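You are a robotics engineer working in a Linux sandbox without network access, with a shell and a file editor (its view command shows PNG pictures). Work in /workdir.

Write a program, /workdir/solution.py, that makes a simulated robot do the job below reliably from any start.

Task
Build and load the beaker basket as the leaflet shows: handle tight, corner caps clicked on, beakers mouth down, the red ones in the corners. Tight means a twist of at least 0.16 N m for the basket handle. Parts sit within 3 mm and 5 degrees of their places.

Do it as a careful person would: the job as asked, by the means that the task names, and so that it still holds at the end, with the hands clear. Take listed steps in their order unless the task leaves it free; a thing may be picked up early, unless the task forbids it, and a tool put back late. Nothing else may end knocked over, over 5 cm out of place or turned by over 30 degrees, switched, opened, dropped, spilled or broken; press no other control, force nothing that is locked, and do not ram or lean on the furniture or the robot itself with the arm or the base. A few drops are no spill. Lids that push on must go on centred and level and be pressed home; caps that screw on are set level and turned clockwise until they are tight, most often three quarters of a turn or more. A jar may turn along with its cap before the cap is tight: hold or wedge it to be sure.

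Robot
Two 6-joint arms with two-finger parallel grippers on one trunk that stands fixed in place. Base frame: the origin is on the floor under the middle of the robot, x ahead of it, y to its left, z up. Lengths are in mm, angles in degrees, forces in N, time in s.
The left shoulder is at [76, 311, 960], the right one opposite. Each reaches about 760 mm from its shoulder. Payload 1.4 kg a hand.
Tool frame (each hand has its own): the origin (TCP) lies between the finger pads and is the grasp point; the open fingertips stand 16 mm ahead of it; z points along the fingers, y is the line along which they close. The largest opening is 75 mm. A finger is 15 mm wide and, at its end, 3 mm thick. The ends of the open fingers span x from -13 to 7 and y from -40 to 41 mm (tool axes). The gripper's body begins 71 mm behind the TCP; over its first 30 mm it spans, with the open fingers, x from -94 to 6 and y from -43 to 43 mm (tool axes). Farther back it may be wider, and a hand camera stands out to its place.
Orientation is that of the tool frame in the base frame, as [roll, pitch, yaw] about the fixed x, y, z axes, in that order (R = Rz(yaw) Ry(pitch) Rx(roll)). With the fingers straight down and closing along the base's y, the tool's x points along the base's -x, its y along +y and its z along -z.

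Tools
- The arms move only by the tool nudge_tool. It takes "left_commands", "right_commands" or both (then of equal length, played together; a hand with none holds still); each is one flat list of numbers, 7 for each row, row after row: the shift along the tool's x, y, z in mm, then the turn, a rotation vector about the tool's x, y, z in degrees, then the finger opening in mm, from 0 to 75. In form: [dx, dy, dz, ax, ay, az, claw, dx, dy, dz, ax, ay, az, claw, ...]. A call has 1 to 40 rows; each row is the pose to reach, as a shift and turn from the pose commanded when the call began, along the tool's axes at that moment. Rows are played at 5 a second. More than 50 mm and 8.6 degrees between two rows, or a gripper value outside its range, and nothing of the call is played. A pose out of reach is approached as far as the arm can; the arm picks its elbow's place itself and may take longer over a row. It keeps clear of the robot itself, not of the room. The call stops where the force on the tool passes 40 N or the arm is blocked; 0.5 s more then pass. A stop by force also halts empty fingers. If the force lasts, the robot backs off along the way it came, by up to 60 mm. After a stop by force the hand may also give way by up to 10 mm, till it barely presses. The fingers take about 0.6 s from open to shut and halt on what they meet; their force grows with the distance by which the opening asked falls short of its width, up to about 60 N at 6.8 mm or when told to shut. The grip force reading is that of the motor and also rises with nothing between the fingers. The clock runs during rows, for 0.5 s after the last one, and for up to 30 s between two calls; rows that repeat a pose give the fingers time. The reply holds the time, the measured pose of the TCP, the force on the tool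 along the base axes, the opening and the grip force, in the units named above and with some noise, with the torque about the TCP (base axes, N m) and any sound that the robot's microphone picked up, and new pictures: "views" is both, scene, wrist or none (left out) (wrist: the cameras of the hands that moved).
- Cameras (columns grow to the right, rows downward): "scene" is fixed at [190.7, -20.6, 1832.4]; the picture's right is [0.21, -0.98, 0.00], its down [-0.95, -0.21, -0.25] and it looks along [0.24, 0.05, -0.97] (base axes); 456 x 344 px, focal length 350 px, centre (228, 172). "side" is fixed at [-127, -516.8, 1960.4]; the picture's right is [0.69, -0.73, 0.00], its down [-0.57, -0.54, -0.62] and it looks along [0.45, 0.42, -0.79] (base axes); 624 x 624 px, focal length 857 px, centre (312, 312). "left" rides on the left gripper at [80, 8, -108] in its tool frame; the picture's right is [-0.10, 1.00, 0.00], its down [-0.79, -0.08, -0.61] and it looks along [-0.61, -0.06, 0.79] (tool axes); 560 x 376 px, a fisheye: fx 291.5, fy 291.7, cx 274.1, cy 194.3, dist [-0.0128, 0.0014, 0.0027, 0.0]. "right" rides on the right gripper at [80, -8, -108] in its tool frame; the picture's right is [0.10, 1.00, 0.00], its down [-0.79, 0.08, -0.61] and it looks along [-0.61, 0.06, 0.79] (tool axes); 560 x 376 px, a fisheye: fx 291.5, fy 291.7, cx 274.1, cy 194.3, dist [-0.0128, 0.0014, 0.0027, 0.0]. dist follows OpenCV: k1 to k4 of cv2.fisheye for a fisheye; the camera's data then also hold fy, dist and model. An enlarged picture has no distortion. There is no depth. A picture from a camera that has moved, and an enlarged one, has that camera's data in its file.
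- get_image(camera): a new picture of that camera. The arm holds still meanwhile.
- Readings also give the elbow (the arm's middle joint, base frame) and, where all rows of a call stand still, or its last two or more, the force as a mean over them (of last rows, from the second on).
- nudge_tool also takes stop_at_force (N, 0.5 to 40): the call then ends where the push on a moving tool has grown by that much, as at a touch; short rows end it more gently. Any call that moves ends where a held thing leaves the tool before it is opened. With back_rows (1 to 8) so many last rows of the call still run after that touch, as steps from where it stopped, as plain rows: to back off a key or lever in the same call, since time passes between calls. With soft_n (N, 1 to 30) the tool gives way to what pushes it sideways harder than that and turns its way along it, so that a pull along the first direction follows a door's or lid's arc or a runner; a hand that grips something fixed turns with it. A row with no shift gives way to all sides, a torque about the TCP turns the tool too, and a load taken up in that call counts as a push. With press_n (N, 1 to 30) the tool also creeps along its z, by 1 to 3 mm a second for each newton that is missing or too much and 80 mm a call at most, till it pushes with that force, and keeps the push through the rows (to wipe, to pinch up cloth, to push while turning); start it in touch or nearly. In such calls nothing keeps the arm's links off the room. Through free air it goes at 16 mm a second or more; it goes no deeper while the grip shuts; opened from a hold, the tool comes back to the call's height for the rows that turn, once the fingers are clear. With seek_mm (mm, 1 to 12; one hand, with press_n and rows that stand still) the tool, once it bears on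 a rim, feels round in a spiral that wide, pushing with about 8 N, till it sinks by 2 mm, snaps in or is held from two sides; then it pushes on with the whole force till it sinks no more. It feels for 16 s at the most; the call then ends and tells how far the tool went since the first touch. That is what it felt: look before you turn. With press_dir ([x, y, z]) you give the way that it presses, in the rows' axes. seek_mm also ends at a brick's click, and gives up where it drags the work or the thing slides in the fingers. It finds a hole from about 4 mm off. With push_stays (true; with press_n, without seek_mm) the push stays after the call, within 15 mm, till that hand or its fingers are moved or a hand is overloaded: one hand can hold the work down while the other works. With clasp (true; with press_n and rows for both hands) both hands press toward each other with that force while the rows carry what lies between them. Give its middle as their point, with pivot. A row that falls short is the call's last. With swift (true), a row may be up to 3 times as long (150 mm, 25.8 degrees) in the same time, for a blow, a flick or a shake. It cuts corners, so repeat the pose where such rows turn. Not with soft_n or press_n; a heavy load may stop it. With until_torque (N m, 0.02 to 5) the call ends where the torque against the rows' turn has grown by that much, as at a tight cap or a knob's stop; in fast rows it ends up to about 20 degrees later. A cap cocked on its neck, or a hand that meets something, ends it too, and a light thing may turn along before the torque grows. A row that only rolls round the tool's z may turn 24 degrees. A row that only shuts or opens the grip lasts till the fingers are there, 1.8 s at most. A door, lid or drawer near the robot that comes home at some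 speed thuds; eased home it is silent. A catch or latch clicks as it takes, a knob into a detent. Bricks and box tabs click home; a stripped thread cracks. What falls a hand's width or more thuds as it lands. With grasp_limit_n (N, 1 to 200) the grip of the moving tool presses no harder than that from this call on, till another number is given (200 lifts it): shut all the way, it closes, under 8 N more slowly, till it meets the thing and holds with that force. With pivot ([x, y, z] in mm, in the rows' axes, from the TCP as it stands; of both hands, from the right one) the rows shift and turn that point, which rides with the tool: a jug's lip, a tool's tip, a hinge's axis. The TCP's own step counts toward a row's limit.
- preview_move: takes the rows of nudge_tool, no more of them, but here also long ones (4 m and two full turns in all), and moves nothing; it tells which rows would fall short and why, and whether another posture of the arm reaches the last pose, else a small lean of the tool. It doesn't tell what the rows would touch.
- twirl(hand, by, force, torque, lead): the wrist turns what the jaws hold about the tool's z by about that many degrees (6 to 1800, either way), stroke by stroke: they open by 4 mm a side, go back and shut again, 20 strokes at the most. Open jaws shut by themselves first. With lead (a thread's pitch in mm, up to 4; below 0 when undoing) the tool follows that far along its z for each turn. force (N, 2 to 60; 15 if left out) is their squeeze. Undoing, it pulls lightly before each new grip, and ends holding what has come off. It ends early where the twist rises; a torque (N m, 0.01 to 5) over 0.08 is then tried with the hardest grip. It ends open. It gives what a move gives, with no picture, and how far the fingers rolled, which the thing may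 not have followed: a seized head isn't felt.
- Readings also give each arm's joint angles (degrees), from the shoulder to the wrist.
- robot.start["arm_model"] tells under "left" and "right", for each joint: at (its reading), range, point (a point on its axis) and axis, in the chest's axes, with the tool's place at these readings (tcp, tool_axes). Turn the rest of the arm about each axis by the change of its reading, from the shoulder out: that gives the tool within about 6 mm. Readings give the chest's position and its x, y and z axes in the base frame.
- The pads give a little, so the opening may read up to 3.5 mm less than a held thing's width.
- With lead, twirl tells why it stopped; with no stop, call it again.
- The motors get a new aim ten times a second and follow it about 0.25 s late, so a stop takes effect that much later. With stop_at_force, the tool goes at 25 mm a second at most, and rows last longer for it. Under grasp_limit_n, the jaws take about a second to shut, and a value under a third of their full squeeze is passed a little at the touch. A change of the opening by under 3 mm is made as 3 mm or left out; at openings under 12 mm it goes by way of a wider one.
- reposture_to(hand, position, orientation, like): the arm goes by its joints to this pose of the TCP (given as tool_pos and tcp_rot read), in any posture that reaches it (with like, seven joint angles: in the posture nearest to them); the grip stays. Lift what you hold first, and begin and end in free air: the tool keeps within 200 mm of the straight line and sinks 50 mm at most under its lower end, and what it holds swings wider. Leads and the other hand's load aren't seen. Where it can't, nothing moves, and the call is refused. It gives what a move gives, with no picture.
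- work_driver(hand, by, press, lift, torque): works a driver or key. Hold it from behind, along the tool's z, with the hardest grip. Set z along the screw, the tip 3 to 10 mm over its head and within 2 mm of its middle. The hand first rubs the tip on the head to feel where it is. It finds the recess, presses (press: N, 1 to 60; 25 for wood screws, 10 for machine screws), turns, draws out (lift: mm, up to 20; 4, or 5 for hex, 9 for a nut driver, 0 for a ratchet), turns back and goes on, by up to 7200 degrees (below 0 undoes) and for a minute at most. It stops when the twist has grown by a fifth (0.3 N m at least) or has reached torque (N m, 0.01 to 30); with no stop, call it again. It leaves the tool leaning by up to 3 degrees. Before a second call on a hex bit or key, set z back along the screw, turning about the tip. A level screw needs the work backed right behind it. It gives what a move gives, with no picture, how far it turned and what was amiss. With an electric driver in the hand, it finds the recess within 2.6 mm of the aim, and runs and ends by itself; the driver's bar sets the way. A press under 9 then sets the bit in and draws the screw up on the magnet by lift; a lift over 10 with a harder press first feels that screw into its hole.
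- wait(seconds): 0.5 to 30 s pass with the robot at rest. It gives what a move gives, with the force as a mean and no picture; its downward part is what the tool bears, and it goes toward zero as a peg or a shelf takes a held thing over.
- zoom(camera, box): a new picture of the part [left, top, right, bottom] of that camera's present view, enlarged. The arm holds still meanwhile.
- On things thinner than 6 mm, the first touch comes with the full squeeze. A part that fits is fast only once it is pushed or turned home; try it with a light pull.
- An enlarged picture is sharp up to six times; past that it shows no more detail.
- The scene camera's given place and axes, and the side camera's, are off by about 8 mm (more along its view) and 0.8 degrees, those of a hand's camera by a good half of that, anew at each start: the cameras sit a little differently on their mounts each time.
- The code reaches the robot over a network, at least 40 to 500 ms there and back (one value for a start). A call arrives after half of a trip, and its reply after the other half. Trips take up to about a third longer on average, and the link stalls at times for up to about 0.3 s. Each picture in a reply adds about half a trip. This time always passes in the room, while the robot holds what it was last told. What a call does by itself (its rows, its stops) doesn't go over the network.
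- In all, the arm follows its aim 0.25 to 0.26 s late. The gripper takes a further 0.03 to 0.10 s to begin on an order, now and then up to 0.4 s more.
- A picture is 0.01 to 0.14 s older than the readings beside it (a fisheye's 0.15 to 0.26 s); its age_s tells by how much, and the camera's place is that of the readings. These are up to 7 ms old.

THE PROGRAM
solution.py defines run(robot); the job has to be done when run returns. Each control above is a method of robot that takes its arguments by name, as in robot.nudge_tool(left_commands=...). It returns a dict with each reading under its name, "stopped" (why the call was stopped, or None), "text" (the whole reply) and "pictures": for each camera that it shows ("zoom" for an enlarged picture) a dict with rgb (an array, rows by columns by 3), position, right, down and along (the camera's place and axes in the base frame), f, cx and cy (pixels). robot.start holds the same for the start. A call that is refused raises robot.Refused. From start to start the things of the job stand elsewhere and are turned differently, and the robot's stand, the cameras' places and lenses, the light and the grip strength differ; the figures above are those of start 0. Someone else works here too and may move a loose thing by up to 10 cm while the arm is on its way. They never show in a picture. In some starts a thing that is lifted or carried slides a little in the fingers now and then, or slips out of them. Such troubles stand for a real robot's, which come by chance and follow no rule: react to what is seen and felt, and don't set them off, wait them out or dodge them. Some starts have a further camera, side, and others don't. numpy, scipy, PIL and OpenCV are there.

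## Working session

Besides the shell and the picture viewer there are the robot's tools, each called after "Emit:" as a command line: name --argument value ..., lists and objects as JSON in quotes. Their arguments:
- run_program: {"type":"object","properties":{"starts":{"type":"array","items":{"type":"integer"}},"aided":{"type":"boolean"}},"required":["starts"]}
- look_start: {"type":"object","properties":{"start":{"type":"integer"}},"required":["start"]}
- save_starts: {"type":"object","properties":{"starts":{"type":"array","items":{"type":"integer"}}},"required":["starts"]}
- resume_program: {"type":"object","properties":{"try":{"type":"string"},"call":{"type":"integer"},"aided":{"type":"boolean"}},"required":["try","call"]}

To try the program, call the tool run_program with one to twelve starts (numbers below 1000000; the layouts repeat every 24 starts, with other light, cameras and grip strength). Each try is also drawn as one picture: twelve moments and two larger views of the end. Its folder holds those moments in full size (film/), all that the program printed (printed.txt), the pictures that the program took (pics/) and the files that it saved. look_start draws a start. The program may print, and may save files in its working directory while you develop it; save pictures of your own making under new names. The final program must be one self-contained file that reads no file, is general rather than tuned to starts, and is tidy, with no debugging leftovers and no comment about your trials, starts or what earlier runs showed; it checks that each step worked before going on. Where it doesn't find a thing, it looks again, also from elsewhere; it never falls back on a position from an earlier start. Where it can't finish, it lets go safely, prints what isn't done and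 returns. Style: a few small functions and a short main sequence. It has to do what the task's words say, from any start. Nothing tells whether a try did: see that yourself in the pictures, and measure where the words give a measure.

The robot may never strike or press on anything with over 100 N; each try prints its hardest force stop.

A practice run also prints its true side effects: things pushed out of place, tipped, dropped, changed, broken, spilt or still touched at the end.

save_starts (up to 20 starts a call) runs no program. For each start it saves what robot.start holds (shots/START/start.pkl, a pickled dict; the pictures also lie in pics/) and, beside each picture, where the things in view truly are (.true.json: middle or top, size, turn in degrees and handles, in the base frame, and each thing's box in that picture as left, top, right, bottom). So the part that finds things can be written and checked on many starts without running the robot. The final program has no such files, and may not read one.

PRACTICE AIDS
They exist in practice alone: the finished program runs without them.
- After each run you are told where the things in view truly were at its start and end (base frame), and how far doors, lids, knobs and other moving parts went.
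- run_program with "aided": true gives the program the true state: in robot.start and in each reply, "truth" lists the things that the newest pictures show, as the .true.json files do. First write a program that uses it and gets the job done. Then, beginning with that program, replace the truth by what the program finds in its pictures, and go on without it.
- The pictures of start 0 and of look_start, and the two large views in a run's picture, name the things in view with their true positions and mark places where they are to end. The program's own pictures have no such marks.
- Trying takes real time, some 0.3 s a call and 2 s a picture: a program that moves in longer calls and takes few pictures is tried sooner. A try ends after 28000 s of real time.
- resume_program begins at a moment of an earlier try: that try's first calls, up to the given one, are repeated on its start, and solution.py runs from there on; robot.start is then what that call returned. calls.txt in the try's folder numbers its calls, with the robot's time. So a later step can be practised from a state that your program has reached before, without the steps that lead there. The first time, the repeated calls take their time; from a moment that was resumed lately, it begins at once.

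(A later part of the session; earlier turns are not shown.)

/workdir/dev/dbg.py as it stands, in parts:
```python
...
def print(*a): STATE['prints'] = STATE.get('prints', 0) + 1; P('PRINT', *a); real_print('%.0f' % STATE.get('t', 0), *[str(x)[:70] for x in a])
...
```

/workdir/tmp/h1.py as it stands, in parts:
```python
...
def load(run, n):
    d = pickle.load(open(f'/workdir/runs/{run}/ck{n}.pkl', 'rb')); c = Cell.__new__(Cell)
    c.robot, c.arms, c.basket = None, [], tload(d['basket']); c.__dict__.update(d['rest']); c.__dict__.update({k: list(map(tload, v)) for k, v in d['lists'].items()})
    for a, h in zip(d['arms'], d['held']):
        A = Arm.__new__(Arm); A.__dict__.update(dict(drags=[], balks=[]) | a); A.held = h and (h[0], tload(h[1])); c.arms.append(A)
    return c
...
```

View /workdir/runs/031_start60/film.png

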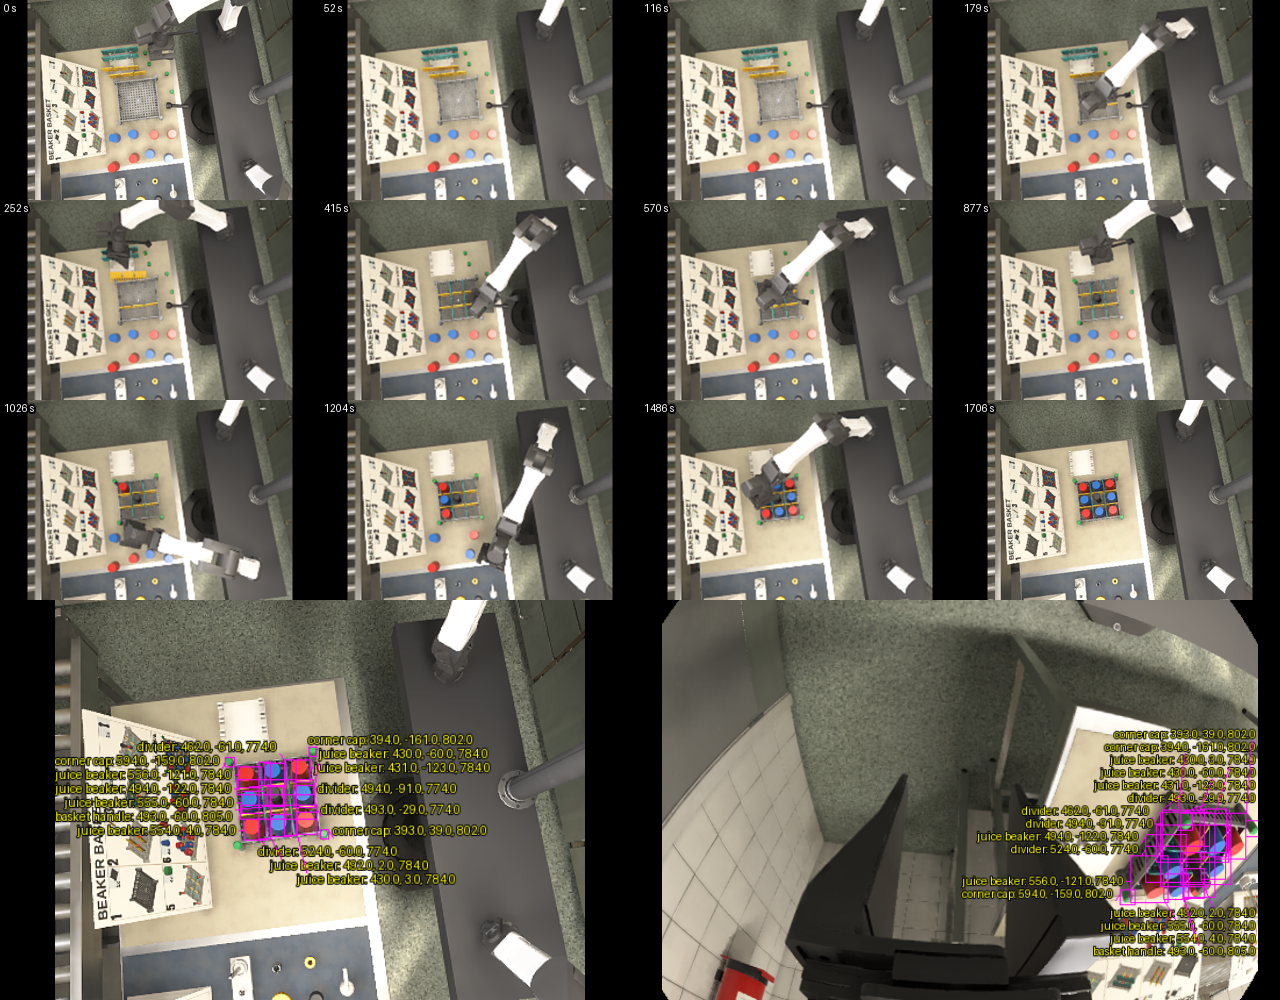

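```bash
cd /workdir; grep -vE "learn|stops so far" runs/031_start60/out.txt | awk '$1>140 && $1<300' | cut -c1-200 | head -70; echo ......; grep -vE "learn|stops so far" runs/031_start60/out.txt | awk '$1>690 && $1<790' | cut -c1-200 | head -40
```

```text
 142.9   refit yellow [12, 13, 14] 0.87 340 at [  70.43 -166.57   31.48] moved [ 0.78 -0.03 -0.8   0.85 -0.52  0.06]
 146.2   line [  70.92 -166.99   70.9 ] err [-0.08 -0.4  -0.58 -0.04  0.15 -0.11]
 146.2   align 1 calls [ -1.27   0.39 -25.64] -> [ 0.08  0.4   0.58  0.04 -0.15  0.11]
 148.1   line [  70.06 -166.8    47.48] err [-0.52 -0.23 -0.   -0.03  0.09 -0.05]
 148.1   align 0 calls [0.52 0.23 0.  ] -> [ 0.52  0.23  0.    0.03 -0.09  0.05]
 150.3   grip (0, 40) 3.2 35.1
 152.6   line [  67.94 -166.98   62.25] err [-2.88 -0.12 -5.18 -0.13  0.83  0.06]
 157.2   refit yellow [15, 16, 17] 0.82 221 at [  1.36  31.52 100.88] moved [ 0.86  0.1   0.04  0.4  -0.44  0.3 ]
 157.2   refit yellow [15, 16, 17] 0.83 222 at [  1.55  31.52 100.85] moved [ 1.06  0.1   0.02  0.63 -0.42  0.33]
 160.6   line [ 0.27 29.59 61.58] err [-1.28 -1.43 -4.4  -0.23  0.57  0.02]
 163.9   align 3 calls [-0.1  -0.82 -8.88] -> [ 0.31  0.42  1.96 -0.27 -0.45 -0.07]
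 163.9   refit yellow [18, 19, 20] 0.84 219 at [-2.06 31.24 89.93] moved [-0.22  0.03 -0.04  0.18 -0.47 -0.24]
 163.9   refit yellow [18, 19, 20] 0.82 222 at [-2.16 31.22 89.93] moved [-0.32  0.   -0.04  0.29 -0.52 -0.3 ]
 168.6   line [-2.38 32.51 37.69] err [ 2.59  1.51  1.73  0.44 -0.65  0.28]
 168.6   refit yellow [21, 22, 23] 0.84 217 at [-1.94 30.54 64.46] moved [-0.08 -0.1   0.31 -0.11  0.5   0.19]
 168.6   refit yellow [21, 22, 23] 0.84 217 at [-1.94 30.55 64.48] moved [-0.08 -0.1   0.33 -0.16  0.53  0.22]
 171.7   line [-1.47 31.07  7.11] err [-1.47  0.07  1.11  0.09 -0.01  0.01]
 174.2   push [-0. -0. -8.] [-1.47 31.07  7.11] -> [-1.75 31.09  6.91] F 
 174.2   refit yellow [24, 25, 26] 0.78 193 at [-2.22 30.79 32.64] moved [-0.52  0.07 -0.59 -0.17  0.24  0.22]
 174.2   refit yellow [24, 25, 26] 0.78 192 at [-2.88 30.86 32.63] moved [-1.17  0.13 -0.59 -0.35  0.36  0.34]
 176.5   grip (14.7,) 14.2 0.1
 178.6   line [-2.17 30.47 94.84] err [ 0.41 -0.34  0.46  0.09 -0.07 -0.01]
 178.6   refit yellow [27, 28, 29] 0.81 253 at [-2.59 30.31 32.93] moved [-0.36 -0.48  0.93 -0.21  0.03  0.15]
 178.6   SITS yellow [-2.59 -0.69  0.93] tilt 0.4
 178.6 CHECKPOINT 88 1
 178.6 PLAN yellow [  0. -31.   6.]  right from [  38.49 -132.23   28.77] tilt 20 cost 2.2 at [ 0.  0. 42.] rooms [12.72 23.76] open 24.0 q [14. 50. 76. 38. 95. 12.] [ 27.  49.  77.  39. 100.  25.]
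 182.6   refit yellow [30, 31, 32] 0.85 332 at [  37.79 -132.55   27.09] moved [-0.7  -0.28 -1.68  1.21  0.01 -0.28]
 185.9   line [  38.17 -132.26   67.19] err [ 0.21  0.24  0.1  -0.03 -0.08 -0.23]
 185.9   align 1 calls [ -1.2   -0.36 -22.29] -> [-0.21 -0.24 -0.1   0.03  0.08  0.23]
 187.8   line [  37.38 -131.72   43.1 ] err [-0.49  0.78  0.   -0.02  0.    0.19]
 187.8   align 0 calls [ 0.48 -0.78 -0.  ] -> [ 0.48 -0.78 -0.    0.02 -0.   -0.19]
 190.2   grip (0, 40) 3.2 35.1
 192.1 STOP right stopped in row 6 (right hand): the held thing left the tool; the commanded pose is now the measured one [-0.1, 0.6, -1.8] [0.01, -0.03, 0.01] 0.0
 193.0 PRINT Setback: stopped in row 6 (right hand): the held thing left the tool; the commanded pose is now the measured one
 194.2   grip (12.0,) 12.0 0.1
 195.9   line [  38.6  -131.86  118.36] err [ 0.9   0.43  1.48  0.14 -0.33 -0.  ]
 223.2   refit yellow [33, 34, 35, 36, 37, 38] 0.04 403 at [ -0.21 -30.32  32.72] moved [-0.2   0.72  0.69 -2.74  0.08 -0.81]
 223.2 seek False [39, 40, 41, 42, 43, 44] [('red', 50, 270, 36), ('red', -55, 173, 36), ('red', 146, 298, 36), ('red', -139, 181, 38), ('blu', 42, 159, 36), ('blu', 131, 166, 36), ('blu', -111, 292, 
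 223.2 seek True  [('red', 50, 270, 37), ('red', -55, 173, 36), ('red', 146, 298, 36), ('red', -139, 181, 38), ('blu', 42, 159, 36), ('blu', 130, 166, 36), ('blu', -111, 292, 37), ('tea', 66, -260, 33
 223.2 CHECKPOINT 116 1
 223.2 PLAN yellow [  0. -31.   6.]  right from [  37.07 -126.81   15.91] tilt 10 cost 4.9 at [ 0.  0. 42.] rooms [ 7.3  24.37] open 24.0 q [-0. 57. 75. 35. 57. 13.] [25. 59. 57. 58. 95. 24.]
 251.9   refit yellow [45, 46, 47] 0.88 278 at [  37.47 -126.58   15.52] moved [ 0.4   0.23 -0.39 -0.09 -0.02  0.06]
 255.3   line [  34.79 -155.6    43.03] err [-0.06 -1.29 -0.05 -0.27 -0.12 -0.04]
 255.3   align 1 calls [  2.27   8.   -20.13] -> [0.06 1.29 0.05 0.27 0.12 0.04]
 257.1   line [  35.99 -142.23   22.85] err [-0.19 -1.75 -0.65 -0.11 -0.12 -0.17]
 258.8   align 1 calls [0.19 1.74 0.66] -> [-0.76  1.26 -0.41 -0.34  0.18  0.46]
 261.1   grip (0, 40) 3.2 35.0
 263.4   line [  34.68 -143.17   45.61] err [-1.39 -2.43 -2.29 -0.33  0.32 -0.17]
 269.0   BASKET [-0.19  0.84  0.42] share 0.81 0.81 1
 269.0   refit yellow [48, 49, 50] 0.62 235 at [ -0.15 -32.89 100.72] moved [-0.51  0.34  1.2   0.19  0.76  0.2 ]
 269.0   refit yellow [48, 49, 50] 0.85 234 at [ -0.28 -33.19 104.3 ] moved [-0.54  0.01  4.78  0.3   1.2   0.43]
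 273.3   line [  0.97 -30.51  63.79] err [-0.58 -0.37 -2.21 -0.16  0.31 -0.24]
 273.3   align 1 calls [  2.49   2.81 -12.31] -> [ 0.57  0.36  2.21  0.16 -0.31  0.24]
 273.3   refit yellow [51, 52, 53] 0.82 234 at [ -0.7  -29.52  89.13] moved [ 0.66  0.17 -0.08 -0.06  0.24  0.21]
 273.3   refit yellow [51, 52, 53] 0.82 231 at [ -0.4  -29.39  89.02] moved [ 0.96  0.29 -0.19 -0.17  0.38  0.38]
 278.6   line [ -0.79 -29.3   38.3 ] err [ 4.14  0.89  2.37  0.28 -0.96  0.2 ]
 278.6   refit yellow [54, 55, 56] 0.76 224 at [ -1.2  -29.63  64.66] moved [ 0.07  0.2  -0.   -0.19  0.29  0.06]
 278.6   refit yellow [54, 55, 56] 0.76 222 at [ -1.19 -29.61  64.67] moved [ 0.07  0.23  0.01 -0.31  0.34  0.09]
 281.8   line [ -0.1  -29.36   8.72] err [-0.14  0.78  2.72  0.38 -0.1   0.09]
 284.2   push [-0. -0. -8.] [ -0.1  -29.36   8.72] -> [ -0.22 -29.51   6.74] F 
 284.2   refit yellow [57, 58, 59] 0.80 203 at [ -1.3  -30.02  33.17] moved [-1.02 -0.2   0.22 -0.3   1.11 -0.  ]
 284.2   refit yellow [57, 58, 59] 0.82 206 at [ -2.65 -30.13  33.28] moved [-2.36 -0.3   0.35 -0.39  0.95 -0.12]
 286.5   grip (14.7,) 14.2 0.1
 288.5   line [  0.16 -30.8   95.63] err [-0.59 -0.36  1.59  0.03 -0.09  0.05]
 288.5   refit yellow [60, 61, 62] 0.73 268 at [ -2.11 -30.02  33.03] moved [-0.81  0.01  1.03 -0.57 -0.12 -0.01]
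 288.5   SITS yellow [-2.14  0.13  1.03] tilt 1.0
 288.5 CHECKPOINT 149 2
 288.5 PLAN teal [30.81  1.07  6.  ]  right from [  63.84 -224.91   31.22] tilt 35 cost 5.1 at [ 0.  0. 42.] rooms [12.78 11.04] open 24.0 q [ 2. 42. 96. 11. 92.  2.] [ 21.  60.  59.  51.  58. -66.]
 293.1   refit teal [63, 64, 65] 0.82 288 at [  65.07 -224.1    31.04] moved [ 1.22  0.83 -0.13  3.17 -0.25  0.46]
 296.3   line [  64.31 -224.49   70.71] err [-1.16  0.21 -0.31 -0.17  0.31  0.22]
......
 696.9   STROKE [ 9  6  7  5  6 10  4  5  2  0] Fz [ 9  9  9  9  8  9 11 10 10 10]
 699.2   grip (55,) 55.4 0.2
 706.7   line [ -0.81   1.7  101.6 ] err [ 0.17  0.13  0.48  0.07  0.07 -0.18]
 706.7   refit black [153, 154, 155] 0.78 149 at [-0.74 -0.86 62.3 ] moved [ 0.03  0.16 -0.41  0.15 -0.02  0.01]
 706.7   align 0 calls [-0.78  0.06 -0.6 ] -> [-0.78  0.06 -0.6  -0.06 -0.07  0.19]
 709.3   grip (0, 45) 30.5 45.4
 722.0   STROKE [ 6  7  7  6  4  6  2  5  9 27] Fz [ 9  7  8  8  6 10 10  9  9  9]
 724.3   grip (55,) 55.5 0.2
 731.7   line [ -1.32   1.94 100.19] err [-0.36  0.32 -0.53  0.1  -0.01  0.08]
 731.7   refit black [156, 157, 158] 0.78 149 at [-0.76 -1.44 62.18] moved [-0.02 -0.58 -0.12  0.03  0.19  0.01]
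 736.0   align 2 calls [ 1.39 -1.68  0.3 ] -> [-0.61 -0.55  0.41  0.53  0.63  0.09]
 737.9   grip (0, 45) 30.6 45.6
 744.2   STROKE [24 27 28 29 30 64] Fz [8 9 8 8 9 8]
 746.3   grip (55,) 54.6 0.0
 748.6   line [ -0.47   2.7  149.44] err [ 0.88  0.37  2.14  0.28 -0.28 -0.06]
 748.6 CHECKPOINT 459 5
 748.6 PLAN green [100.43 -98.99  50.  ]  right from [ -59.88 -240.49   10.71] tilt 30 cost 4.5 at [ 0.    0.   14.56] rooms [13.33  4.97] open 40.0 q [  0.  28. 128.  -3.  91.   0.] [14. 55. 65. 33. 
 759.7   BASKET [-0.93 -0.27  0.31] share 0.79 0.79 1
 759.7   refit green [159, 160, 161] 0.89 155 at [ -59.33 -241.46   10.82] moved [ 0.55 -0.97  0.11  0.04  0.05 -0.13]
 763.0   line [ -59.37 -240.42   39.41] err [-0.05  1.05 -0.46  0.14 -0.    0.21]
 763.0   align 1 calls [  3.88   0.01 -16.77] -> [ 0.05 -1.04  0.47 -0.14  0.   -0.21]
 765.1   line [ -59.82 -240.68   15.63] err [-0.5   0.78 -0.26  0.07 -0.21  0.18]
 765.1   align 0 calls [ 0.5  -0.78  0.26] -> [ 0.5  -0.78  0.26 -0.07  0.21 -0.18]
 766.8   grip (0, 50) 18.1 45.7
 769.2   line [ -58.74 -239.9    64.65] err [ 0.57  0.76  1.34 -0.   -0.48  0.06]
 775.7   refit green [162, 163, 164] 0.81 77 at [100.86 -98.48  90.14] moved [ 1.75  0.67 -0.59  0.   -0.02 -0.  ]
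 775.7   refit green [162, 163, 164] 0.88 76 at [102.64 -97.54  89.15] moved [ 3.6   1.64 -1.4   0.98 -2.37  0.09]
 778.5   line [  99.31 -100.32   63.73] err [-0.29 -0.59 -0.27  0.02  0.1   0.22]
 778.5   align 1 calls [ -1.3   -1.31 -16.64] -> [ 0.29  0.58  0.27 -0.02 -0.1  -0.22]
 778.5   refit green [165, 166, 167] 0.87 79 at [100.12 -99.54  72.3 ] moved [ 1.01  0.26 -0.93  0.01 -0.03  0.  ]
 778.5   refit green [165, 166, 167] 0.88 76 at [100.96 -98.99  71.89] moved [ 1.88  0.82 -1.28  0.62 -1.58  0.04]
 781.4   line [100.46 -98.53  54.68] err [ 0.85  1.2   0.68  0.07 -0.31  0.1 ]
 786.3   push [-0. -0. -3.] [100.46 -98.53  54.68] -> [100.51 -98.88  51.05] F 
 786.3   refit green [168, 169, 170] 0.89 85 at [100.61 -99.37  60.59] moved [-0.28 -0.03 -0.05  0.01 -0.03  0.  ]
 786.3   refit green [168, 169, 170] 0.89 85 at [100.53 -99.47  60.73] moved [-0.36 -0.13  0.08  0.15 -1.46  0.01]
```

```bash
cd /workdir; cat src/i_skills.py
```

```text
# ---------------------------------------------------------------- taking and placing

CLEAR = 125
SQUEEZE = {'yellow': 40, 'teal': 40, 'red': 18, 'blue': 18, 'green': 50, 'black': 45}


def nearest(poses, T):
    return poses[np.argmin([norm(rotvec(one[:3, :3] @ T[:3, :3].T)) for one in poses])]


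def take(cell, move):
    """Looks at the thing from close by and grips it."""
    arm, thing = move.arm, move.thing
    cell.park(but=arm)
    arm.claw, arm.sounds = move.opening, ''
    up = rising(move.start)
    arm.travel(arm.solve(shifted(move.start @ move.grip, 45 * up)), cell.things())
    before = thing.centre
    share, _ = refit(thing, cell.close_views(arm, thing), cell.things(thing), (7, 4, 2, 2), resting_spread(thing, 4))
    if share < .4 or norm(thing.centre - before) > 8:
        raise Trouble(f'the {NAMES[thing.kind]} is not where it was')
    move.start = nearest(stances(thing), move.start)
    grip = move.start @ move.grip
    point = apply(grip, PAD)
    arm.align(shifted(grip, 24 * up), point + 24 * up, 1.2)
    arm.line(grip, .5)
    arm.align(grip, point, 1.5)
    arm.grip(0, SQUEEZE[thing.kind])
    if not .7 * WIDTHS[thing.kind] - 1 < arm.width < 1.15 * WIDTHS[thing.kind] + 3.5:
        raise Trouble(f'the grip on the {NAMES[thing.kind]} failed')
    arm.held = centred(inv(arm.tool) @ move.start, move), thing
    cell.loose.remove(thing)


def centred(in_hand, move):
    """The pose in the hand once the fingers have squared the thing up between them, but for a skew that is meant."""
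    if move.thing.round:
        R = rot(np.degrees(np.arcsin(move.grip[2, 1]) - np.arcsin(in_hand[1, 2])) * unit(np.cross(in_hand[:3, 2], Y)))
    else:
        R = rot(np.degrees(np.cross(in_hand[:3, 1], Y)) * np.sign(in_hand[1, 1]))
    T = pose(R, PAD - R @ PAD) @ in_hand
    return shifted(T, -Y * apply(T, Z * apply(inv(T), PAD)[2])[1])


def measure_held(cell, arm):
    """Finds the held thing in the pictures; it counts as having slid only where that fits them clearly better."""
    in_hand, thing = arm.held
    thing.pose = arm.tool @ in_hand
    views = cell.close_views(arm, thing)
    axes, trials = np.kron(np.eye(2), arm.tool[:3, :3]), []
    still = [2.5, 1, 2.5, .3, .6, .3] if thing.round else [2.5, 1.5, 2.5, 1, 4, 1]
    for spread, reaches, doubt in ((still, (4, 2.5, 2, 1.5), 0), ([8, 1.5, 8, 3, 12, 3], (14, 8, 4, 2, 1.5), .15 if thing.round else .04)):
        thing.pose = arm.tool @ in_hand
        share = refit(thing, views, cell.things(), reaches, axes @ np.diag(1 / np.square(spread)) @ axes.T)[0]
        trials.append((share - doubt, thing.pose))
    share, thing.pose = max(trials, key=lambda trial: trial[0])
    if share < .25:
        raise Trouble(f'the {NAMES[thing.kind]} is not seen in the hand')
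    arm.held = inv(arm.tool) @ thing.pose, thing


def holding(move, rise=0., turn_by=np.eye(4)):
    """The tool pose that puts the held thing so high over its place; a round thing keeps its turn."""
    (in_hand, thing), end = move.arm.held, move.end
    if thing.round and abs(end[2, 2]) > .9:
        D = (move.arm.tool @ in_hand)[:3, :3].T @ end[:3, :3]
        end = end @ pose(turn(2, np.degrees(np.arctan2(D[0, 1] - D[1, 0], D[0, 0] + D[1, 1]))))
    return shifted(end @ turn_by, rise * Z) @ inv(in_hand)


def foot(move):
    """Where the held thing's foot is, seen from its place."""
    return (inv(move.end) @ move.arm.tool @ move.arm.held[0])[:3, 3]


def height(move):
    return (move.end[:3, :3] @ foot(move))[2]


def hover(cell, move, rise, within, turn_by=np.eye(4)):
    """Holds the thing so high over its place, by the pictures."""
    arm = move.arm
    for _ in range(3):
        aimed = shifted(move.end @ turn_by, rise * Z)[:3, 3]
        arm.align(holding(move, rise, turn_by), aimed, within, 0 if move.thing.round else 1.5, min(rise - .5, 3))
        measure_held(cell, arm)
        if norm((arm.tool @ arm.held[0] - move.end @ turn_by)[:2, 3]) < within + .6:
            return


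def circling(force, turns=2):
    """Side forces that go round and grow."""
    return np.vstack([np.tile(ring(8), (turns, 1)) * np.linspace(.3, 1, 8 * turns)[:, None] * force, np.zeros((2, 3))])


def carry(cell, move, rise):
    arm = move.arm
    arm.travel(arm.solve(shifted(move.end, rise * Z) @ inv(arm.held[0])), cell.things())
    measure_held(cell, arm)


def release(cell, move):
    """Opens the fingers, draws back and looks where the thing has come to rest; a cap's click is proof enough."""
    arm, thing = move.arm, move.thing
    clicked = thing.kind == 'green' and 'snap' in arm.sounds
    thing.pose = move.end if clicked else shifted(arm.tool @ arm.held[0], -Z * height(move) * (thing.kind != 'black'))
    arm.held = None
    (cell.built if clicked else cell.loose).append(thing)
    arm.grip(arm.width + 11.5)
    arm.line(shifted(arm.tool, 45 * Z), .6)
    if not clicked:
        if refit(thing, cell.close_views(arm, thing), cell.things(thing), (6, 3, 2, 1.5), resting_spread(thing, 4))[0] < .4:
            raise Trouble(f'the {NAMES[thing.kind]} is not where it was let go')
        if move.place in cell.places:
            cell.book(thing, move.place)


def set_divider(cell, move):
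    """Dips one end into its slot, slides it up to the wall, levels the divider and presses it down."""
    arm, depth = move.arm, RIM - FLOOR
    carry(cell, move, depth + 24)
    first = max((1, -1), key=lambda side: arm.solve(holding(move, depth, pose(turn(1, 6 * side))))[2])
    for side in (first, first, -first, first, -first):
        dipped = pose(turn(1, 6 * side), (-1.5 * side, 0, 0))
        hover(cell, move, depth + 16, .8, dipped)
        against = pose(p=(5 * side, 0, 0))
        arm.line([holding(move, depth, dipped), holding(move, depth, against @ dipped), holding(move, depth - 14, against)], .25)
        measure_held(cell, arm)
        if move.thing.points()[::2, 2].max() < RIM - 3:
            arm.line(holding(move, 0), .4)
            arm.push(-8 * Z, PAD)
            measure_held(cell, arm)
            if height(move) < 4:
                return
        arm.line(holding(move, depth + 16), .4)
    raise Trouble('the divider does not go into its slots')


def set_beaker(cell, move):
    """Lowers the beaker into its cell, centres it just over the floor and lets it down along the shoulder's arc."""
    arm = move.arm
    carry(cell, move, LIFT + 4)
    hover(cell, move, LIFT, 1.5)
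    arm.line(holding(move, 5), .5)
    arc = arm.jacobian(arm.q, move.end[:3, 3])[:3, 1] @ move.end[:3, :3]
    hover(cell, move, 2.5, .7, pose(p=arc / arc[2] * (2.5, 2.5, 0)))
    arm.push(-2 * Z, PAD)


def press_home(move):
    """Presses harder and harder, as long as the cap stays on its peg, till a snap is heard."""
    arm = move.arm
    with suppress(Trouble):
        for force in (12, 17, 22, 27, 32):
            if 'snap' not in arm.sounds and norm(foot(move)[:2]) < 5 and -4.5 < height(move) < 5:
                arm.push(-force * Z, PAD)


def set_cap(cell, move):
    """Wiggles the cap onto its peg and presses it home; where it sticks, the next try aims to the other side.

    One that is down on its peg without a click is let go, to be gripped anew.
    """
    arm, beside = move.arm, np.zeros(3)
    carry(cell, move, 30)
    for _ in range(5):
        hover(cell, move, PEG - RIM + 4, .6, pose(p=beside))
        arm.line(holding(move, 4, pose(p=beside)), .3)
        for side, inward in ((2, 0), (3, 1), (3.5, 1.5)):
            if height(move) > 2.5 and norm(foot(move)[:2]) < 4 and 'snap' not in arm.sounds:
                to_peg = move.end[:3, :3] @ -unit(foot(move) * (1, 1, 0))
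                arm.push(-1.5 * side * Z, arm.held[0][:3, 3], circling(side) + inward * to_peg)
        if 'snap' not in arm.sounds:
            measure_held(cell, arm)
            press_home(move)
        if 'snap' in arm.sounds or norm(foot(move)) < 3:
            return
        beside = np.clip((beside - foot(move)) * (.7, .7, 0), -2.5, 2.5)
        arm.line(shifted(arm.tool, (PEG - RIM + 7 - height(move)) * Z), .4)
    raise Trouble('the cap does not click on')


def set_handle(cell, move):
    arm = move.arm
    carry(cell, move, LIFT + 4)
    hover(cell, move, LIFT - 4, 1.5)
    for _ in range(5):
        hover(cell, move, STUD - BOSS + 6, .8)
        arm.line(holding(move, 2), .3)
        if height(move) > 7:
            arm.push(-2 * Z, arm.held[0][:3, 3], circling(1))
        measure_held(cell, arm)
        if height(move) < 9.5 and norm(foot(move)[:2]) < 3:
            return
        arm.line(holding(move, STUD - BOSS + 8), .4)
    raise Trouble('the handle does not go onto its stud')


def set_down(cell, move):
    carry(cell, move, LIFT)
    move.arm.line(holding(move, 8), .5)
    move.arm.line(holding(move, -1), .3)


# ---------------------------------------------------------------- screwing the handle on

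ON_KNOB, TIGHT = np.array([-2, 0, 5.]), .25


def on_knob(handle, yaw, tilt):
    R = aim(yaw, tilt)
    return pose(R, apply(handle.pose, KNOB * Z) - R @ ON_KNOB)


def best_stroke(cell, handle):
    """The arm, tilt and yaws that give a long clockwise turn of the knob with the hand nearly upright."""
    strokes, yaws = [], np.arange(126, -127, -7)
    for arm in cell.arms:
        for tilt in range(5, 56, 5):
            q = arm.solve(on_knob(handle, yaws, tilt))
            good = (reachable(q) > 8) & (q[:, 2] > 58) & (arm.clearance(q, 55, cell.things(handle)) > 10)
            for part in np.split(yaws, np.flatnonzero(np.diff(good)) + 1):
                if good[yaws == part[0]]:
                    spare = max(len(part) - 20, 0) // 2
                    strokes.append((min(len(part), 20) - tilt / 5, arm, tilt, part[spare:len(part) - spare]))
    if not strokes:
        raise Trouble('the handle is out of reach')
    return max(strokes, key=lambda stroke: stroke[0])[1:]


def stroke(arm, handle, tilt, yaws, twists):
    """Turns the knob step by step, bearing down so that the basket stays put; tells whether it has come tight."""
    yaw = yaws[0]
    while yaw > yaws[-1]:
        free = np.median(twists)
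        yaw = max(yaw - (3 if max(twists[-3:]) > free + TIGHT / 3 else 12), yaws[-1])
        T = on_knob(handle, yaw, tilt)
        q = arm.solve(shifted(T, np.clip((apply(arm.tool, ON_KNOB) - apply(T, ON_KNOB))[2], -4, 4) * Z))
        arm.send([q + arm.drag(q, q - arm.q) + arm.lead(q, -9 * Z)] * 2)
        twists.append(arm.reply[arm.side + '_ft_torque'][2])
        if twists[-1] > free + TIGHT and twists[-2] > free + TIGHT / 2:
            return True
    return False


def tighten(cell, handle):
    """Turns the knob clockwise, stroke by stroke, till the twist has risen well over what counts as tight."""
    arm, tilt, yaws = best_stroke(cell, handle)
    cell.park(but=arm)
    arm.claw, twists = 55, [.05] * 4
    arm.travel(arm.solve(shifted(on_knob(handle, yaws[0], tilt), 40 * Z)), cell.things())
    for _ in range(2500 // np.ptp(yaws)):
        if refit(handle, cell.close_views(arm, handle), cell.things(handle), (5, 3, 2), [3, 3, 2, 3, 3, 1])[0] < .3:
            cell.built.remove(handle)
            raise Trouble('the handle has left its stud')
        arm.align(on_knob(handle, yaws[0], tilt), apply(handle.pose, KNOB * Z), 1.)
        arm.grip(0, SQUEEZE['black'])
        cell.tight = stroke(arm, handle, tilt, yaws, twists)
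        arm.send([arm.q])
        arm.grip(55)
        if cell.tight:
            return arm.rise(CLEAR + 30)
        arm.line(on_knob(handle, yaws[::-1], tilt))
    raise Trouble('the handle does not come tight')
```

```bash
cd /workdir; python3 - <<'E'
import pickle
L=pickle.load(open('runs/031_start60/log.pkl','rb'))
print(type(L),len(L)); 
print(L[455] if not isinstance(L[455],dict) else {k:v for k,v in L[455].items()})
E
sed -n 450,460p runs/031_start60/calls.txt | cut -c1-260; echo; grep -vE "learn|stops so far" runs/031_start49/out.txt | awk '$1>825 && $1<960' | cut -c1-200 | head -50
```

```text
<class 'list'> 925
{'what': 'refit', 't': 883.8, 'kind': 'green', 'ids': [189, 190, 191], 'T0': array([[ 8.67355216e-01, -4.97665680e-01, -4.87858934e-03,
        -1.00110478e+02],
       [ 4.97679204e-01,  8.67358774e-01,  2.04126116e-03,
        -1.00771673e+02],
       [ 3.21562164e-03, -4.19847097e-03,  9.99986016e-01,
         6.24145237e+01],
       [ 0.00000000e+00,  0.00000000e+00,  0.00000000e+00,
         1.00000000e+00]]), 'T': array([[ 8.67352463e-01, -4.97664240e-01, -5.47803248e-03,
        -1.00297886e+02],
       [ 4.97679348e-01,  8.67359283e-01,  1.77246396e-03,
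        -1.00880977e+02],
       [ 3.86933039e-03, -4.26365462e-03,  9.99983425e-01,
         6.24306941e+01],
       [ 0.00000000e+00,  0.00000000e+00,  0.00000000e+00,
         1.00000000e+00]]), 'others': [('basket', array([[ 9.99966035e-01, -8.24194948e-03, -6.97935342e-06,
        -1.45165412e+00],
       [ 8.24194974e-03,  9.99966034e-01,  3.81300372e-05,
        -3.04986555e-02],
       [ 6.66485052e-06, -3.81862656e-05,  9.99999999e-01,
         6.71525792e-04],
       [ 0.00000000e+00,  0.00000000e+00,  0.00000000e+00,
         1.00000000e+00]]), array([[ -93. ,    0. ,    0. ,   50. ,    2. ,   95. ,    0. ,    0. ],
       [  93. ,    0. ,    0. ,   50. ,    2. ,   95. ,    0. ,    0. ],
       [   0. ,  -93. ,    0. ,   50. ,   95. ,    2. ,    0. ,    0. ],
       [   0. ,   93. ,    0. ,   50. ,   95. ,    2. ,    0. ,    0. ],
       [ 100. , -100. ,    0. ,   50. ,    0. ,    0. ,    9.3,    9.3],
       [ 100. , -100. ,    0. ,   60. ,    0. ,    0. ,    4.9,    4.9],
       [ 100. ,  100. ,    0. ,   50. ,    0. ,    0. ,    9.3,    9.3],
       [ 100. ,  100. ,    0. ,   60. ,    0. ,    0. ,    4.9,    4.9],
       [-100. , -100. ,    0. ,   50. ,    0. ,    0. ,    9.3,    9.3],
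       [-100. , -100. ,    0. ,   60. ,    0. ,    0. ,    4.9,    4.9],
       [-100. ,  100. ,    0. ,   50. ,    0. ,    0. ,    9.3,    9.3],
       [-100. ,  100. ,    0. ,   60. ,    0. ,    0. ,    4.9,    4.9],
       [   0. ,    0. ,    0. ,   10. ,    0. ,    0. ,   14. ,   14. ],
       [   0. ,    0. ,    0. ,   24. ,    0. ,    0. ,    4. ,    4. ],
       [   0. ,    0. ,    0. ,    6. ,   91. ,   91. ,    0. ,    0. ]])), ('leaflet', array([[  0.90630779,   0.        ,   0.42261826, 185.        ],
       [  0.        ,   1.        ,   0.        , -10.        ],
       [ -0.42261826,   0.        ,   0.90630779,   0.        ],
       [  0.        ,   0.        ,   0.        ,   1.        ]]), array([[ 10.,   0.,   0., 260.,  10., 200.,   0.,   0.]])), ('yellow', array([[ 9.99966035e-01, -8.24194948e-03, -6.97935342e-06,
        -1.70719643e+00],
       [ 8.24194974e-03,  9.99966034e-01,  3.81300372e-05,
         3.09686772e+01],
       [ 6.66485052e-06, -3.81862656e-05,  9.99999999e-01,
         5.99948775e+00],
       [ 0.00000000e+00,  0.00000000e+00,  0.00000000e+00,
         1.00000000e+00]]), array([[ 0.,  0.,  0., 52., 90.,  2.,  0.,  0.]])), ('yellow', array([[ 9.99966035e-01, -8.24194948e-03, -6.97935342e-06,
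        -1.19619556e+00],
       [ 8.24194974e-03,  9.99966034e-01,  3.81300372e-05,
        -3.10292169e+01],
       [ 6.66485052e-06, -3.81862656e-05,  9.99999999e-01,
         6.00185530e+00],
       [ 0.00000000e+00,  0.00000000e+00,  0.00000000e+00,
         1.00000000e+00]]), array([[ 0.,  0.,  0., 52., 90.,  2.,  0.,  0.]])), ('teal', array([[-8.24194948e-03, -9.99966035e-01, -6.97935342e-06,
         2.95472511e+01],
       [ 9.99966034e-01, -8.24194974e-03,  3.81300372e-05,
         2.25230567e-01],
       [-3.81862656e-05, -6.66485052e-06,  9.99999999e-01,
         6.00087813e+00],
       [ 0.00000000e+00,  0.00000000e+00,  0.00000000e+00,
         1.00000000e+00]]), array([[ 0.,  0.,  0., 52., 90.,  2.,  0.,  0.]])), ('teal', array([[-8.24194948e-03, -9.99966035e-01, -6.97935342e-06,
        -3.24506431e+01],
       [ 9.99966034e-01, -8.24194974e-03,  3.81300372e-05,
        -2.85770317e-01],
       [-3.81862656e-05, -6.66485052e-06,  9.99999999e-01,
         6.00046491e+00],
       [ 0.00000000e+00,  0.00000000e+00,  0.00000000e+00,
         1.00000000e+00]]), array([[ 0.,  0.,  0., 52., 90.,  2.,  0.,  0.]])), ('black', array([[ 8.65510981e-01, -5.00887400e-01, -1.59745273e-03,
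        -1.48529172e+00],
       [ 5.00556008e-01,  8.64813117e-01,  3.92677074e-02,
        -3.45983513e+00],
       [-1.82872018e-02, -3.47862465e-02,  9.99227449e-01,
         9.72401059e+00],
       [ 0.00000000e+00,  0.00000000e+00,  0.00000000e+00,
         1.00000000e+00]]), array([[  0. ,   0. ,   0. ,  15. ,   0. ,   0. ,  12.8,  12.8],
       [  0. ,   0. ,  15. ,  22. ,   0. ,   0. ,  12.8,   7.6],
       [  0. ,   0. ,  22. ,  78.5,   0. ,   0. ,   7.6,   7.6],
       [  0. ,   0. ,  78.5,  87. ,   0. ,   0. ,   7.6,  15.5],
       [  0. ,   0. ,  87. , 101.5,   0. ,   0. ,  15.5,  15.5],
       [  0. ,   0. , 101.5, 105. ,   0. ,   0. ,  15.5,  13.2]])), ('green', array([[ 9.40555376e-01, -3.39640375e-01,  1.81000377e-06,
         9.93687118e+01],
       [ 3.39640375e-01,  9.40555376e-01,  9.55043727e-06,
        -9.92007291e+01],
       [-4.94612288e-06, -8.36796476e-06,  1.00000000e+00,
         5.00051566e+01],
       [ 0.00000000e+00,  0.00000000e+00,  0.00000000e+00,
         1.00000000e+00]]), array([[ 0.  ,  0.  ,  0.  , 16.  ,  0.  ,  0.  ,  9.75,  9.75],
       [ 0.  ,  0.  , 16.  , 19.  ,  0.  ,  0.  ,  9.75,  6.9 ]])), ('green', array([[ 8.67452773e-01,  4.97519533e-01,  6.16309514e-07,
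         9.77203333e+01],
       [-4.97519533e-01,  8.67452773e-01,  1.99640491e-06,
         1.00792549e+02],
       [ 4.58631042e-07, -2.03841300e-06,  1.00000000e+00,
         4.99975193e+01],
       [ 0.00000000e+00,  0.00000000e+00,  0.00000000e+00,
         1.00000000e+00]]), array([[ 0.  ,  0.  ,  0.  , 16.  ,  0.  ,  0.  ,  9.75,  9.75],
       [ 0.  ,  0.  , 16.  , 19.  ,  0.  ,  0.  ,  9.75,  6.9 ]])), ('red', array([[ 9.99587417e-01,  2.74000256e-02, -8.61590719e-03,
         5.01265539e+01],
       [-2.74897358e-02,  9.99567231e-01, -1.04720654e-02,
         2.70049140e+02],
       [ 8.32524364e-03,  1.07045938e-02,  9.99908047e-01,
         6.30202404e-01],
       [ 0.00000000e+00,  0.00000000e+00,  0.00000000e+00,
         1.00000000e+00]]), array([[ 0. ,  0. ,  0. , 72. ,  0. ,  0. , 24.5, 18. ]])), ('red', array([[ 9.99995100e-01, -8.37790602e-04,  3.01640155e-03,
        -5.55365917e+01],
       [ 8.68233414e-04,  9.99948563e-01, -1.01053026e-02,
         1.73676495e+02],
       [-3.00778026e-03,  1.01078720e-02,  9.99944391e-01,
        -4.29646704e-01],
       [ 0.00000000e+00,  0.00000000e+00,  0.00000000e+00,
         1.00000000e+00]]), array([[ 0. ,  0. ,  0. , 72. ,  0. ,  0. , 24.5, 18. ]])), ('red', array([[ 9.99802869e-01,  1.84771280e-02, -7.26763184e-03,
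         1.46071334e+02],
       [-1.85232989e-02,  9.99808342e-01, -6.33778484e-03,
         2.97791007e+02],
       [ 7.14913488e-03,  6.47115599e-03,  9.99953506e-01,
         4.45203162e-01],
       [ 0.00000000e+00,  0.00000000e+00,  0.00000000e+00,
         1.00000000e+00]]), array([[ 0. ,  0. ,  0. , 72. ,  0. ,  0. , 24.5, 18. ]])), ('red', array([[ 9.98075262e-01,  6.16284959e-02,  6.90644229e-03,
        -1.39737730e+02],
       [-6.16150773e-02,  9.98097693e-01, -2.13932394e-03,
         1.81055777e+02],
       [-7.02514744e-03,  1.70966533e-03,  9.99973862e-01,
         1.75516148e+00],
       [ 0.00000000e+00,  0.00000000e+00,  0.00000000e+00,
         1.00000000e+00]]), array([[ 0. ,  0. ,  0. , 72. ,  0. ,  0. , 24.5, 18. ]])), ('blue', array([[ 9.99479514e-01, -2.88187456e-02, -1.44976215e-02,
         4.26779023e+01],
       [ 2.89307971e-02,  9.99552680e-01,  7.57948679e-03,
         1.59067145e+02],
       [ 1.42727051e-02, -7.99496952e-03,  9.99866176e-01,
         2.90010208e-01],
       [ 0.00000000e+00,  0.00000000e+00,  0.00000000e+00,
         1.00000000e+00]]), array([[ 0. ,  0. ,  0. , 72. ,  0. ,  0. , 24.5, 18. ]])), ('blue', array([[ 9.99250093e-01, -3.50391549e-02, -1.64775359e-02,
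         1.30862181e+02],
       [ 3.52158856e-02,  9.99323930e-01,  1.05604998e-02,
         1.65619230e+02],
       [ 1.60963649e-02, -1.11328514e-02,  9.99808465e-01,
         4.61204370e-01],
       [ 0.00000000e+00,  0.00000000e+00,  0.00000000e+00,
         1.00000000e+00]]), array([[ 0. ,  0. ,  0. , 72. ,  0. ,  0. , 24.5, 18. ]])), ('blue', array([[ 9.99944866e-01,  1.41384213e-03,  1.04051060e-02,
        -1.11337725e+02],
       [-1.44997139e-03,  9.99992944e-01,  3.46553818e-03,
         2.91726732e+02],
       [-1.04001329e-02, -3.48043422e-03,  9.99939860e-01,
         6.79592888e-01],
       [ 0.00000000e+00,  0.00000000e+00,  0.00000000e+00,
         1.00000000e+00]]), array([[ 0. ,  0. ,  0. , 72. ,  0. ,  0. , 24.5, 18. ]])), ('green', array([[ 9.99874739e-01, -1.55303669e-02,  3.05175181e-03,
        -1.67311355e+02],
       [ 1.55195098e-02,  9.99873264e-01,  3.54969831e-03,
        -2.32047463e+01],
       [-3.10649316e-03, -3.50189198e-03,  9.99989043e-01,
        -2.70989030e-01],
       [ 0.00000000e+00,  0.00000000e+00,  0.00000000e+00,
         1.00000000e+00]]), array([[ 0.  ,  0.  ,  0.  , 16.  ,  0.  ,  0.  ,  9.75,  9.75],
       [ 0.  ,  0.  , 16.  , 19.  ,  0.  ,  0.  ,  9.75,  6.9 ]])), ('blue', array([[ 9.99707650e-01,  2.16659299e-02, -1.07332485e-02,
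        -2.57046099e+01],
       [-2.15527793e-02,  9.99712068e-01,  1.05479067e-02,
         2.58347877e+02],
       [ 1.09586883e-02, -1.03134917e-02,  9.99886763e-01,
         1.75593879e-01],
       [ 0.00000000e+00,  0.00000000e+00,  0.00000000e+00,
         1.00000000e+00]]), array([[ 0. ,  0. ,  0. , 72. ,  0. ,  0. , 24.5, 18. ]]))], 'reaches': (4, 2.5, 2, 1.5), 'spread': array([[ 3.69398384e-01, -3.63378498e-01,  1.73976280e-03,
         0.00000000e+00,  0.00000000e+00,  0.00000000e+00],
       [-3.63378498e-01,  7.90587161e-01, -3.01908917e-03,
         0.00000000e+00,  0.00000000e+00,  0.00000000e+00],
       [ 1.73976280e-03, -3.01908917e-03,  1.60014455e-01,
         0.00000000e+00,  0.00000000e+00,  0.00000000e+00],
       [ 0.00000000e+00,  0.00000000e+00,  0.00000000e+00,
         9.03374619e+00,  3.60494541e+00, -1.72595516e-02],
       [ 0.00000000e+00,  0.00000000e+00,  0.00000000e+00,
         3.60494541e+00,  4.85528610e+00,  2.99512814e-02],
       [ 0.00000000e+00,  0.00000000e+00,  0.00000000e+00,
        -1.72595516e-02,  2.99512814e-02,  1.11109677e+01]]), 'share': np.float64(0.8074603307845157)}
450 737.9 s nudge_tool
451 739.0 s nudge_tool
452 740.0 s nudge_tool
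453 741.1 s nudge_tool
454 742.1 s nudge_tool
455 743.2 s nudge_tool
456 744.2 s nudge_tool
457 745.1 s nudge_tool
458 746.3 s nudge_tool
459 748.6 s nudge_tool
460 759.7 s nudge_tool

 827.6   push [-0. -0. -3.] [-99.81  97.33  55.52] -> [-100.19   96.66   50.83] F 
 827.6   refit green [174, 175, 176] 0.84 107 at [-100.21   96.38   60.  ] moved [ 0.03 -0.09 -0.13  0.    0.01  0.  ]
 827.6   refit green [174, 175, 176] 0.82 113 at [-100.     96.18   59.62] moved [ 0.23 -0.29 -0.52  0.16  0.44  0.05]
 831.2   push [ -0.  -0. -12.] [-100.23   96.37   50.5 ] -> [-100.13   96.51   49.24] F 
 834.1 KEY heard 'snap'
 834.1   push [ -0.  -0. -17.] [-100.13   96.51   49.24] -> [-100.09   96.38   48.3 ] F snap
 835.3   grip (30.1,) 30.8 0.1
 837.4   line [-101.12   97.41  106.78] err [-0.77  0.4   0.45  0.03  0.12  0.13]
 837.4 CHECKPOINT 520 9
 837.4 PLAN red [ 61.71 -63.9    6.  ]  left from [ 50.44 251.66  37.05] tilt 35 cost 4.8 at [ 0.  0. 58.] rooms [13.03  4.8 ] open 60.0 q [  2.  33. 107.   2.  92.   2.] [33. 54. 66. 21. 87. -5.]
 845.8   refit red [177, 178, 179] 0.92 126 at [ 49.54 251.88  37.17] moved [-0.89  0.22  0.12 -0.17 -0.11 -0.13]
 849.1   line [ 49.78 251.8   84.8 ] err [ 0.23 -0.07  1.64 -0.19 -0.18  0.12]
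 849.1   align 1 calls [  0.82  -1.41 -20.45] -> [-0.24  0.07 -1.63  0.19  0.18 -0.12]
 851.0   line [ 49.59 252.72  59.83] err [ 0.04  0.84  0.67  0.11 -0.01  0.17]
 851.0   align 0 calls [-0.05 -0.84 -0.66] -> [-0.05 -0.84 -0.66 -0.11  0.01 -0.17]
 853.8   grip (0, 18) 39.1 14.7
 856.3   line [ 47.88 252.74  60.22] err [-1.68 -0.07 -2.93  0.06  0.39 -0.02]
 864.7   refit red [180, 181, 182] 0.81 143 at [ 63.34 -61.22 103.02] moved [ 1.21 -0.79 -0.65 -0.1  -0.11  0.  ]
 864.7   refit red [180, 181, 182] 0.81 142 at [ 63.31 -61.13 103.1 ] moved [ 1.19 -0.71 -0.56 -0.5  -0.34  0.05]
 867.2   align 1 calls [-1.39 -2.84  0.98] -> [-0.64 -1.04  0.96  0.25 -0.62  0.02]
 867.2   refit red [183, 184, 185] 0.79 142 at [ 62.89 -63.02 103.39] moved [ 0.14 -0.16 -0.2  -0.07 -0.06  0.  ]
 867.2   refit red [183, 184, 185] 0.79 142 at [ 62.8  -62.9  103.49] moved [ 0.05 -0.04 -0.09 -0.36 -0.24  0.01]
 870.6   line [ 61.53 -62.97  12.19] err [-0.18  0.94  1.2   0.04  0.12  0.11]
 874.1   align 2 calls [ 0.94 -1.46 -3.7 ] -> [-0.06 -0.76 -0.06  0.21 -0.15  0.06]
 874.1   refit red [186, 187, 188] 0.24 8 at [ 62.22 -63.41  44.82] moved [ 0.06 -0.02  0.01 -0.   -0.   -0.  ]
 874.1   refit red [186, 187, 188] 0.34 8 at [ 63.08 -64.01  45.08] moved [ 0.91 -0.62  0.29 -0.33 -0.56 -0.  ]
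 874.1 PRINT Trying again: the red beaker is not seen in the hand
 877.7   line [ 60.63 -62.63  86.16] err [-1.47  0.93 -3.94  0.38  0.42 -0.07]
 880.2   refit red [189, 190, 191] 0.79 143 at [ 61.49 -62.22 103.4 ] moved [ 0.43 -0.09 -1.72  0.08  0.08 -0.  ]
 880.2   refit red [189, 190, 191] 0.81 143 at [ 61.83 -62.56 103.1 ] moved [ 0.76 -0.41 -2.03  0.62  0.48  0.  ]
 882.8   align 1 calls [ 0.59 -1.95  0.6 ] -> [ 0.59 -0.97  0.3  -0.21 -0.62  0.03]
 882.8   refit red [192, 193, 194] 0.80 143 at [ 61.47 -62.9  103.4 ] moved [ 0.17 -0.09 -0.16  0.1   0.1  -0.  ]
 882.8   refit red [192, 193, 194] 0.81 144 at [ 61.69 -63.12 103.22] moved [ 0.39 -0.31 -0.35  0.53  0.45 -0.03]
 886.1   line [ 61.86 -62.04  12.48] err [0.15 1.86 1.49 0.13 0.09 0.14]
 896.1   align 6 calls [ 0.61 -2.39 -3.98] -> [-0.86  0.04 -0.3   0.4  -0.    0.1 ]
 896.1   refit red [195, 196, 197] 0.31 7 at [ 62.87 -64.86  45.13] moved [ 0.01 -0.    0.   -0.   -0.   -0.  ]
 896.1   refit red [195, 196, 197] 0.31 8 at [ 63.92 -65.59  45.47] moved [ 1.06 -0.73  0.36 -0.39 -0.66  0.  ]
 899.0   push [-0. -0. -2.] [ 62.86 -65.14   9.13] -> [ 62.06 -64.45   6.47] F 
 900.2   grip (50.3,) 50.9 0.1
 902.3   line [ 61.16 -64.01 113.58] err [ 0.55 -0.93  0.5  -0.12 -0.26 -0.07]
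 902.3   refit red [198, 199, 200] 0.82 83 at [ 62.42 -65.07  42.39] moved [ 0.21 -0.75  0.39 -0.09 -0.24  0.07]
 902.3   SITS red [ 0.7  -1.17  0.39] tilt 0.3
 902.3 CHECKPOINT 569 10
 902.3 PLAN blue [61.46 -1.9   6.  ]  left from [ 64.83 181.19  37.5 ] tilt 30 cost 5.5 at [ 0.  0. 58.] rooms [13.07  2.57] open 60.0 q [10. 39. 94. 14. 90.  0.] [29. 50. 72. 24. 90. -0.]
 910.7   refit blue [201, 202, 203] 0.86 157 at [ 64.8  182.06  37.54] moved [-0.03  0.88  0.04 -0.41 -0.27 -0.02]
 913.9   line [ 65.09 182.33  84.59] err [ 0.3   0.27  1.05 -0.05  0.06  0.07]
 913.9   align 1 calls [ -0.85   1.94 -20.88] -> [-0.3  -0.27 -1.05  0.05 -0.06 -0.07]
 915.7   line [ 65.09 182.15  60.1 ] err [ 0.29  0.09  0.56 -0.02  0.11  0.02]
 915.7   align 0 calls [-0.29 -0.09 -0.56] -> [-0.29 -0.09 -0.56  0.02 -0.11 -0.02]
 918.2   grip (0, 18) 38.8 16.6
```

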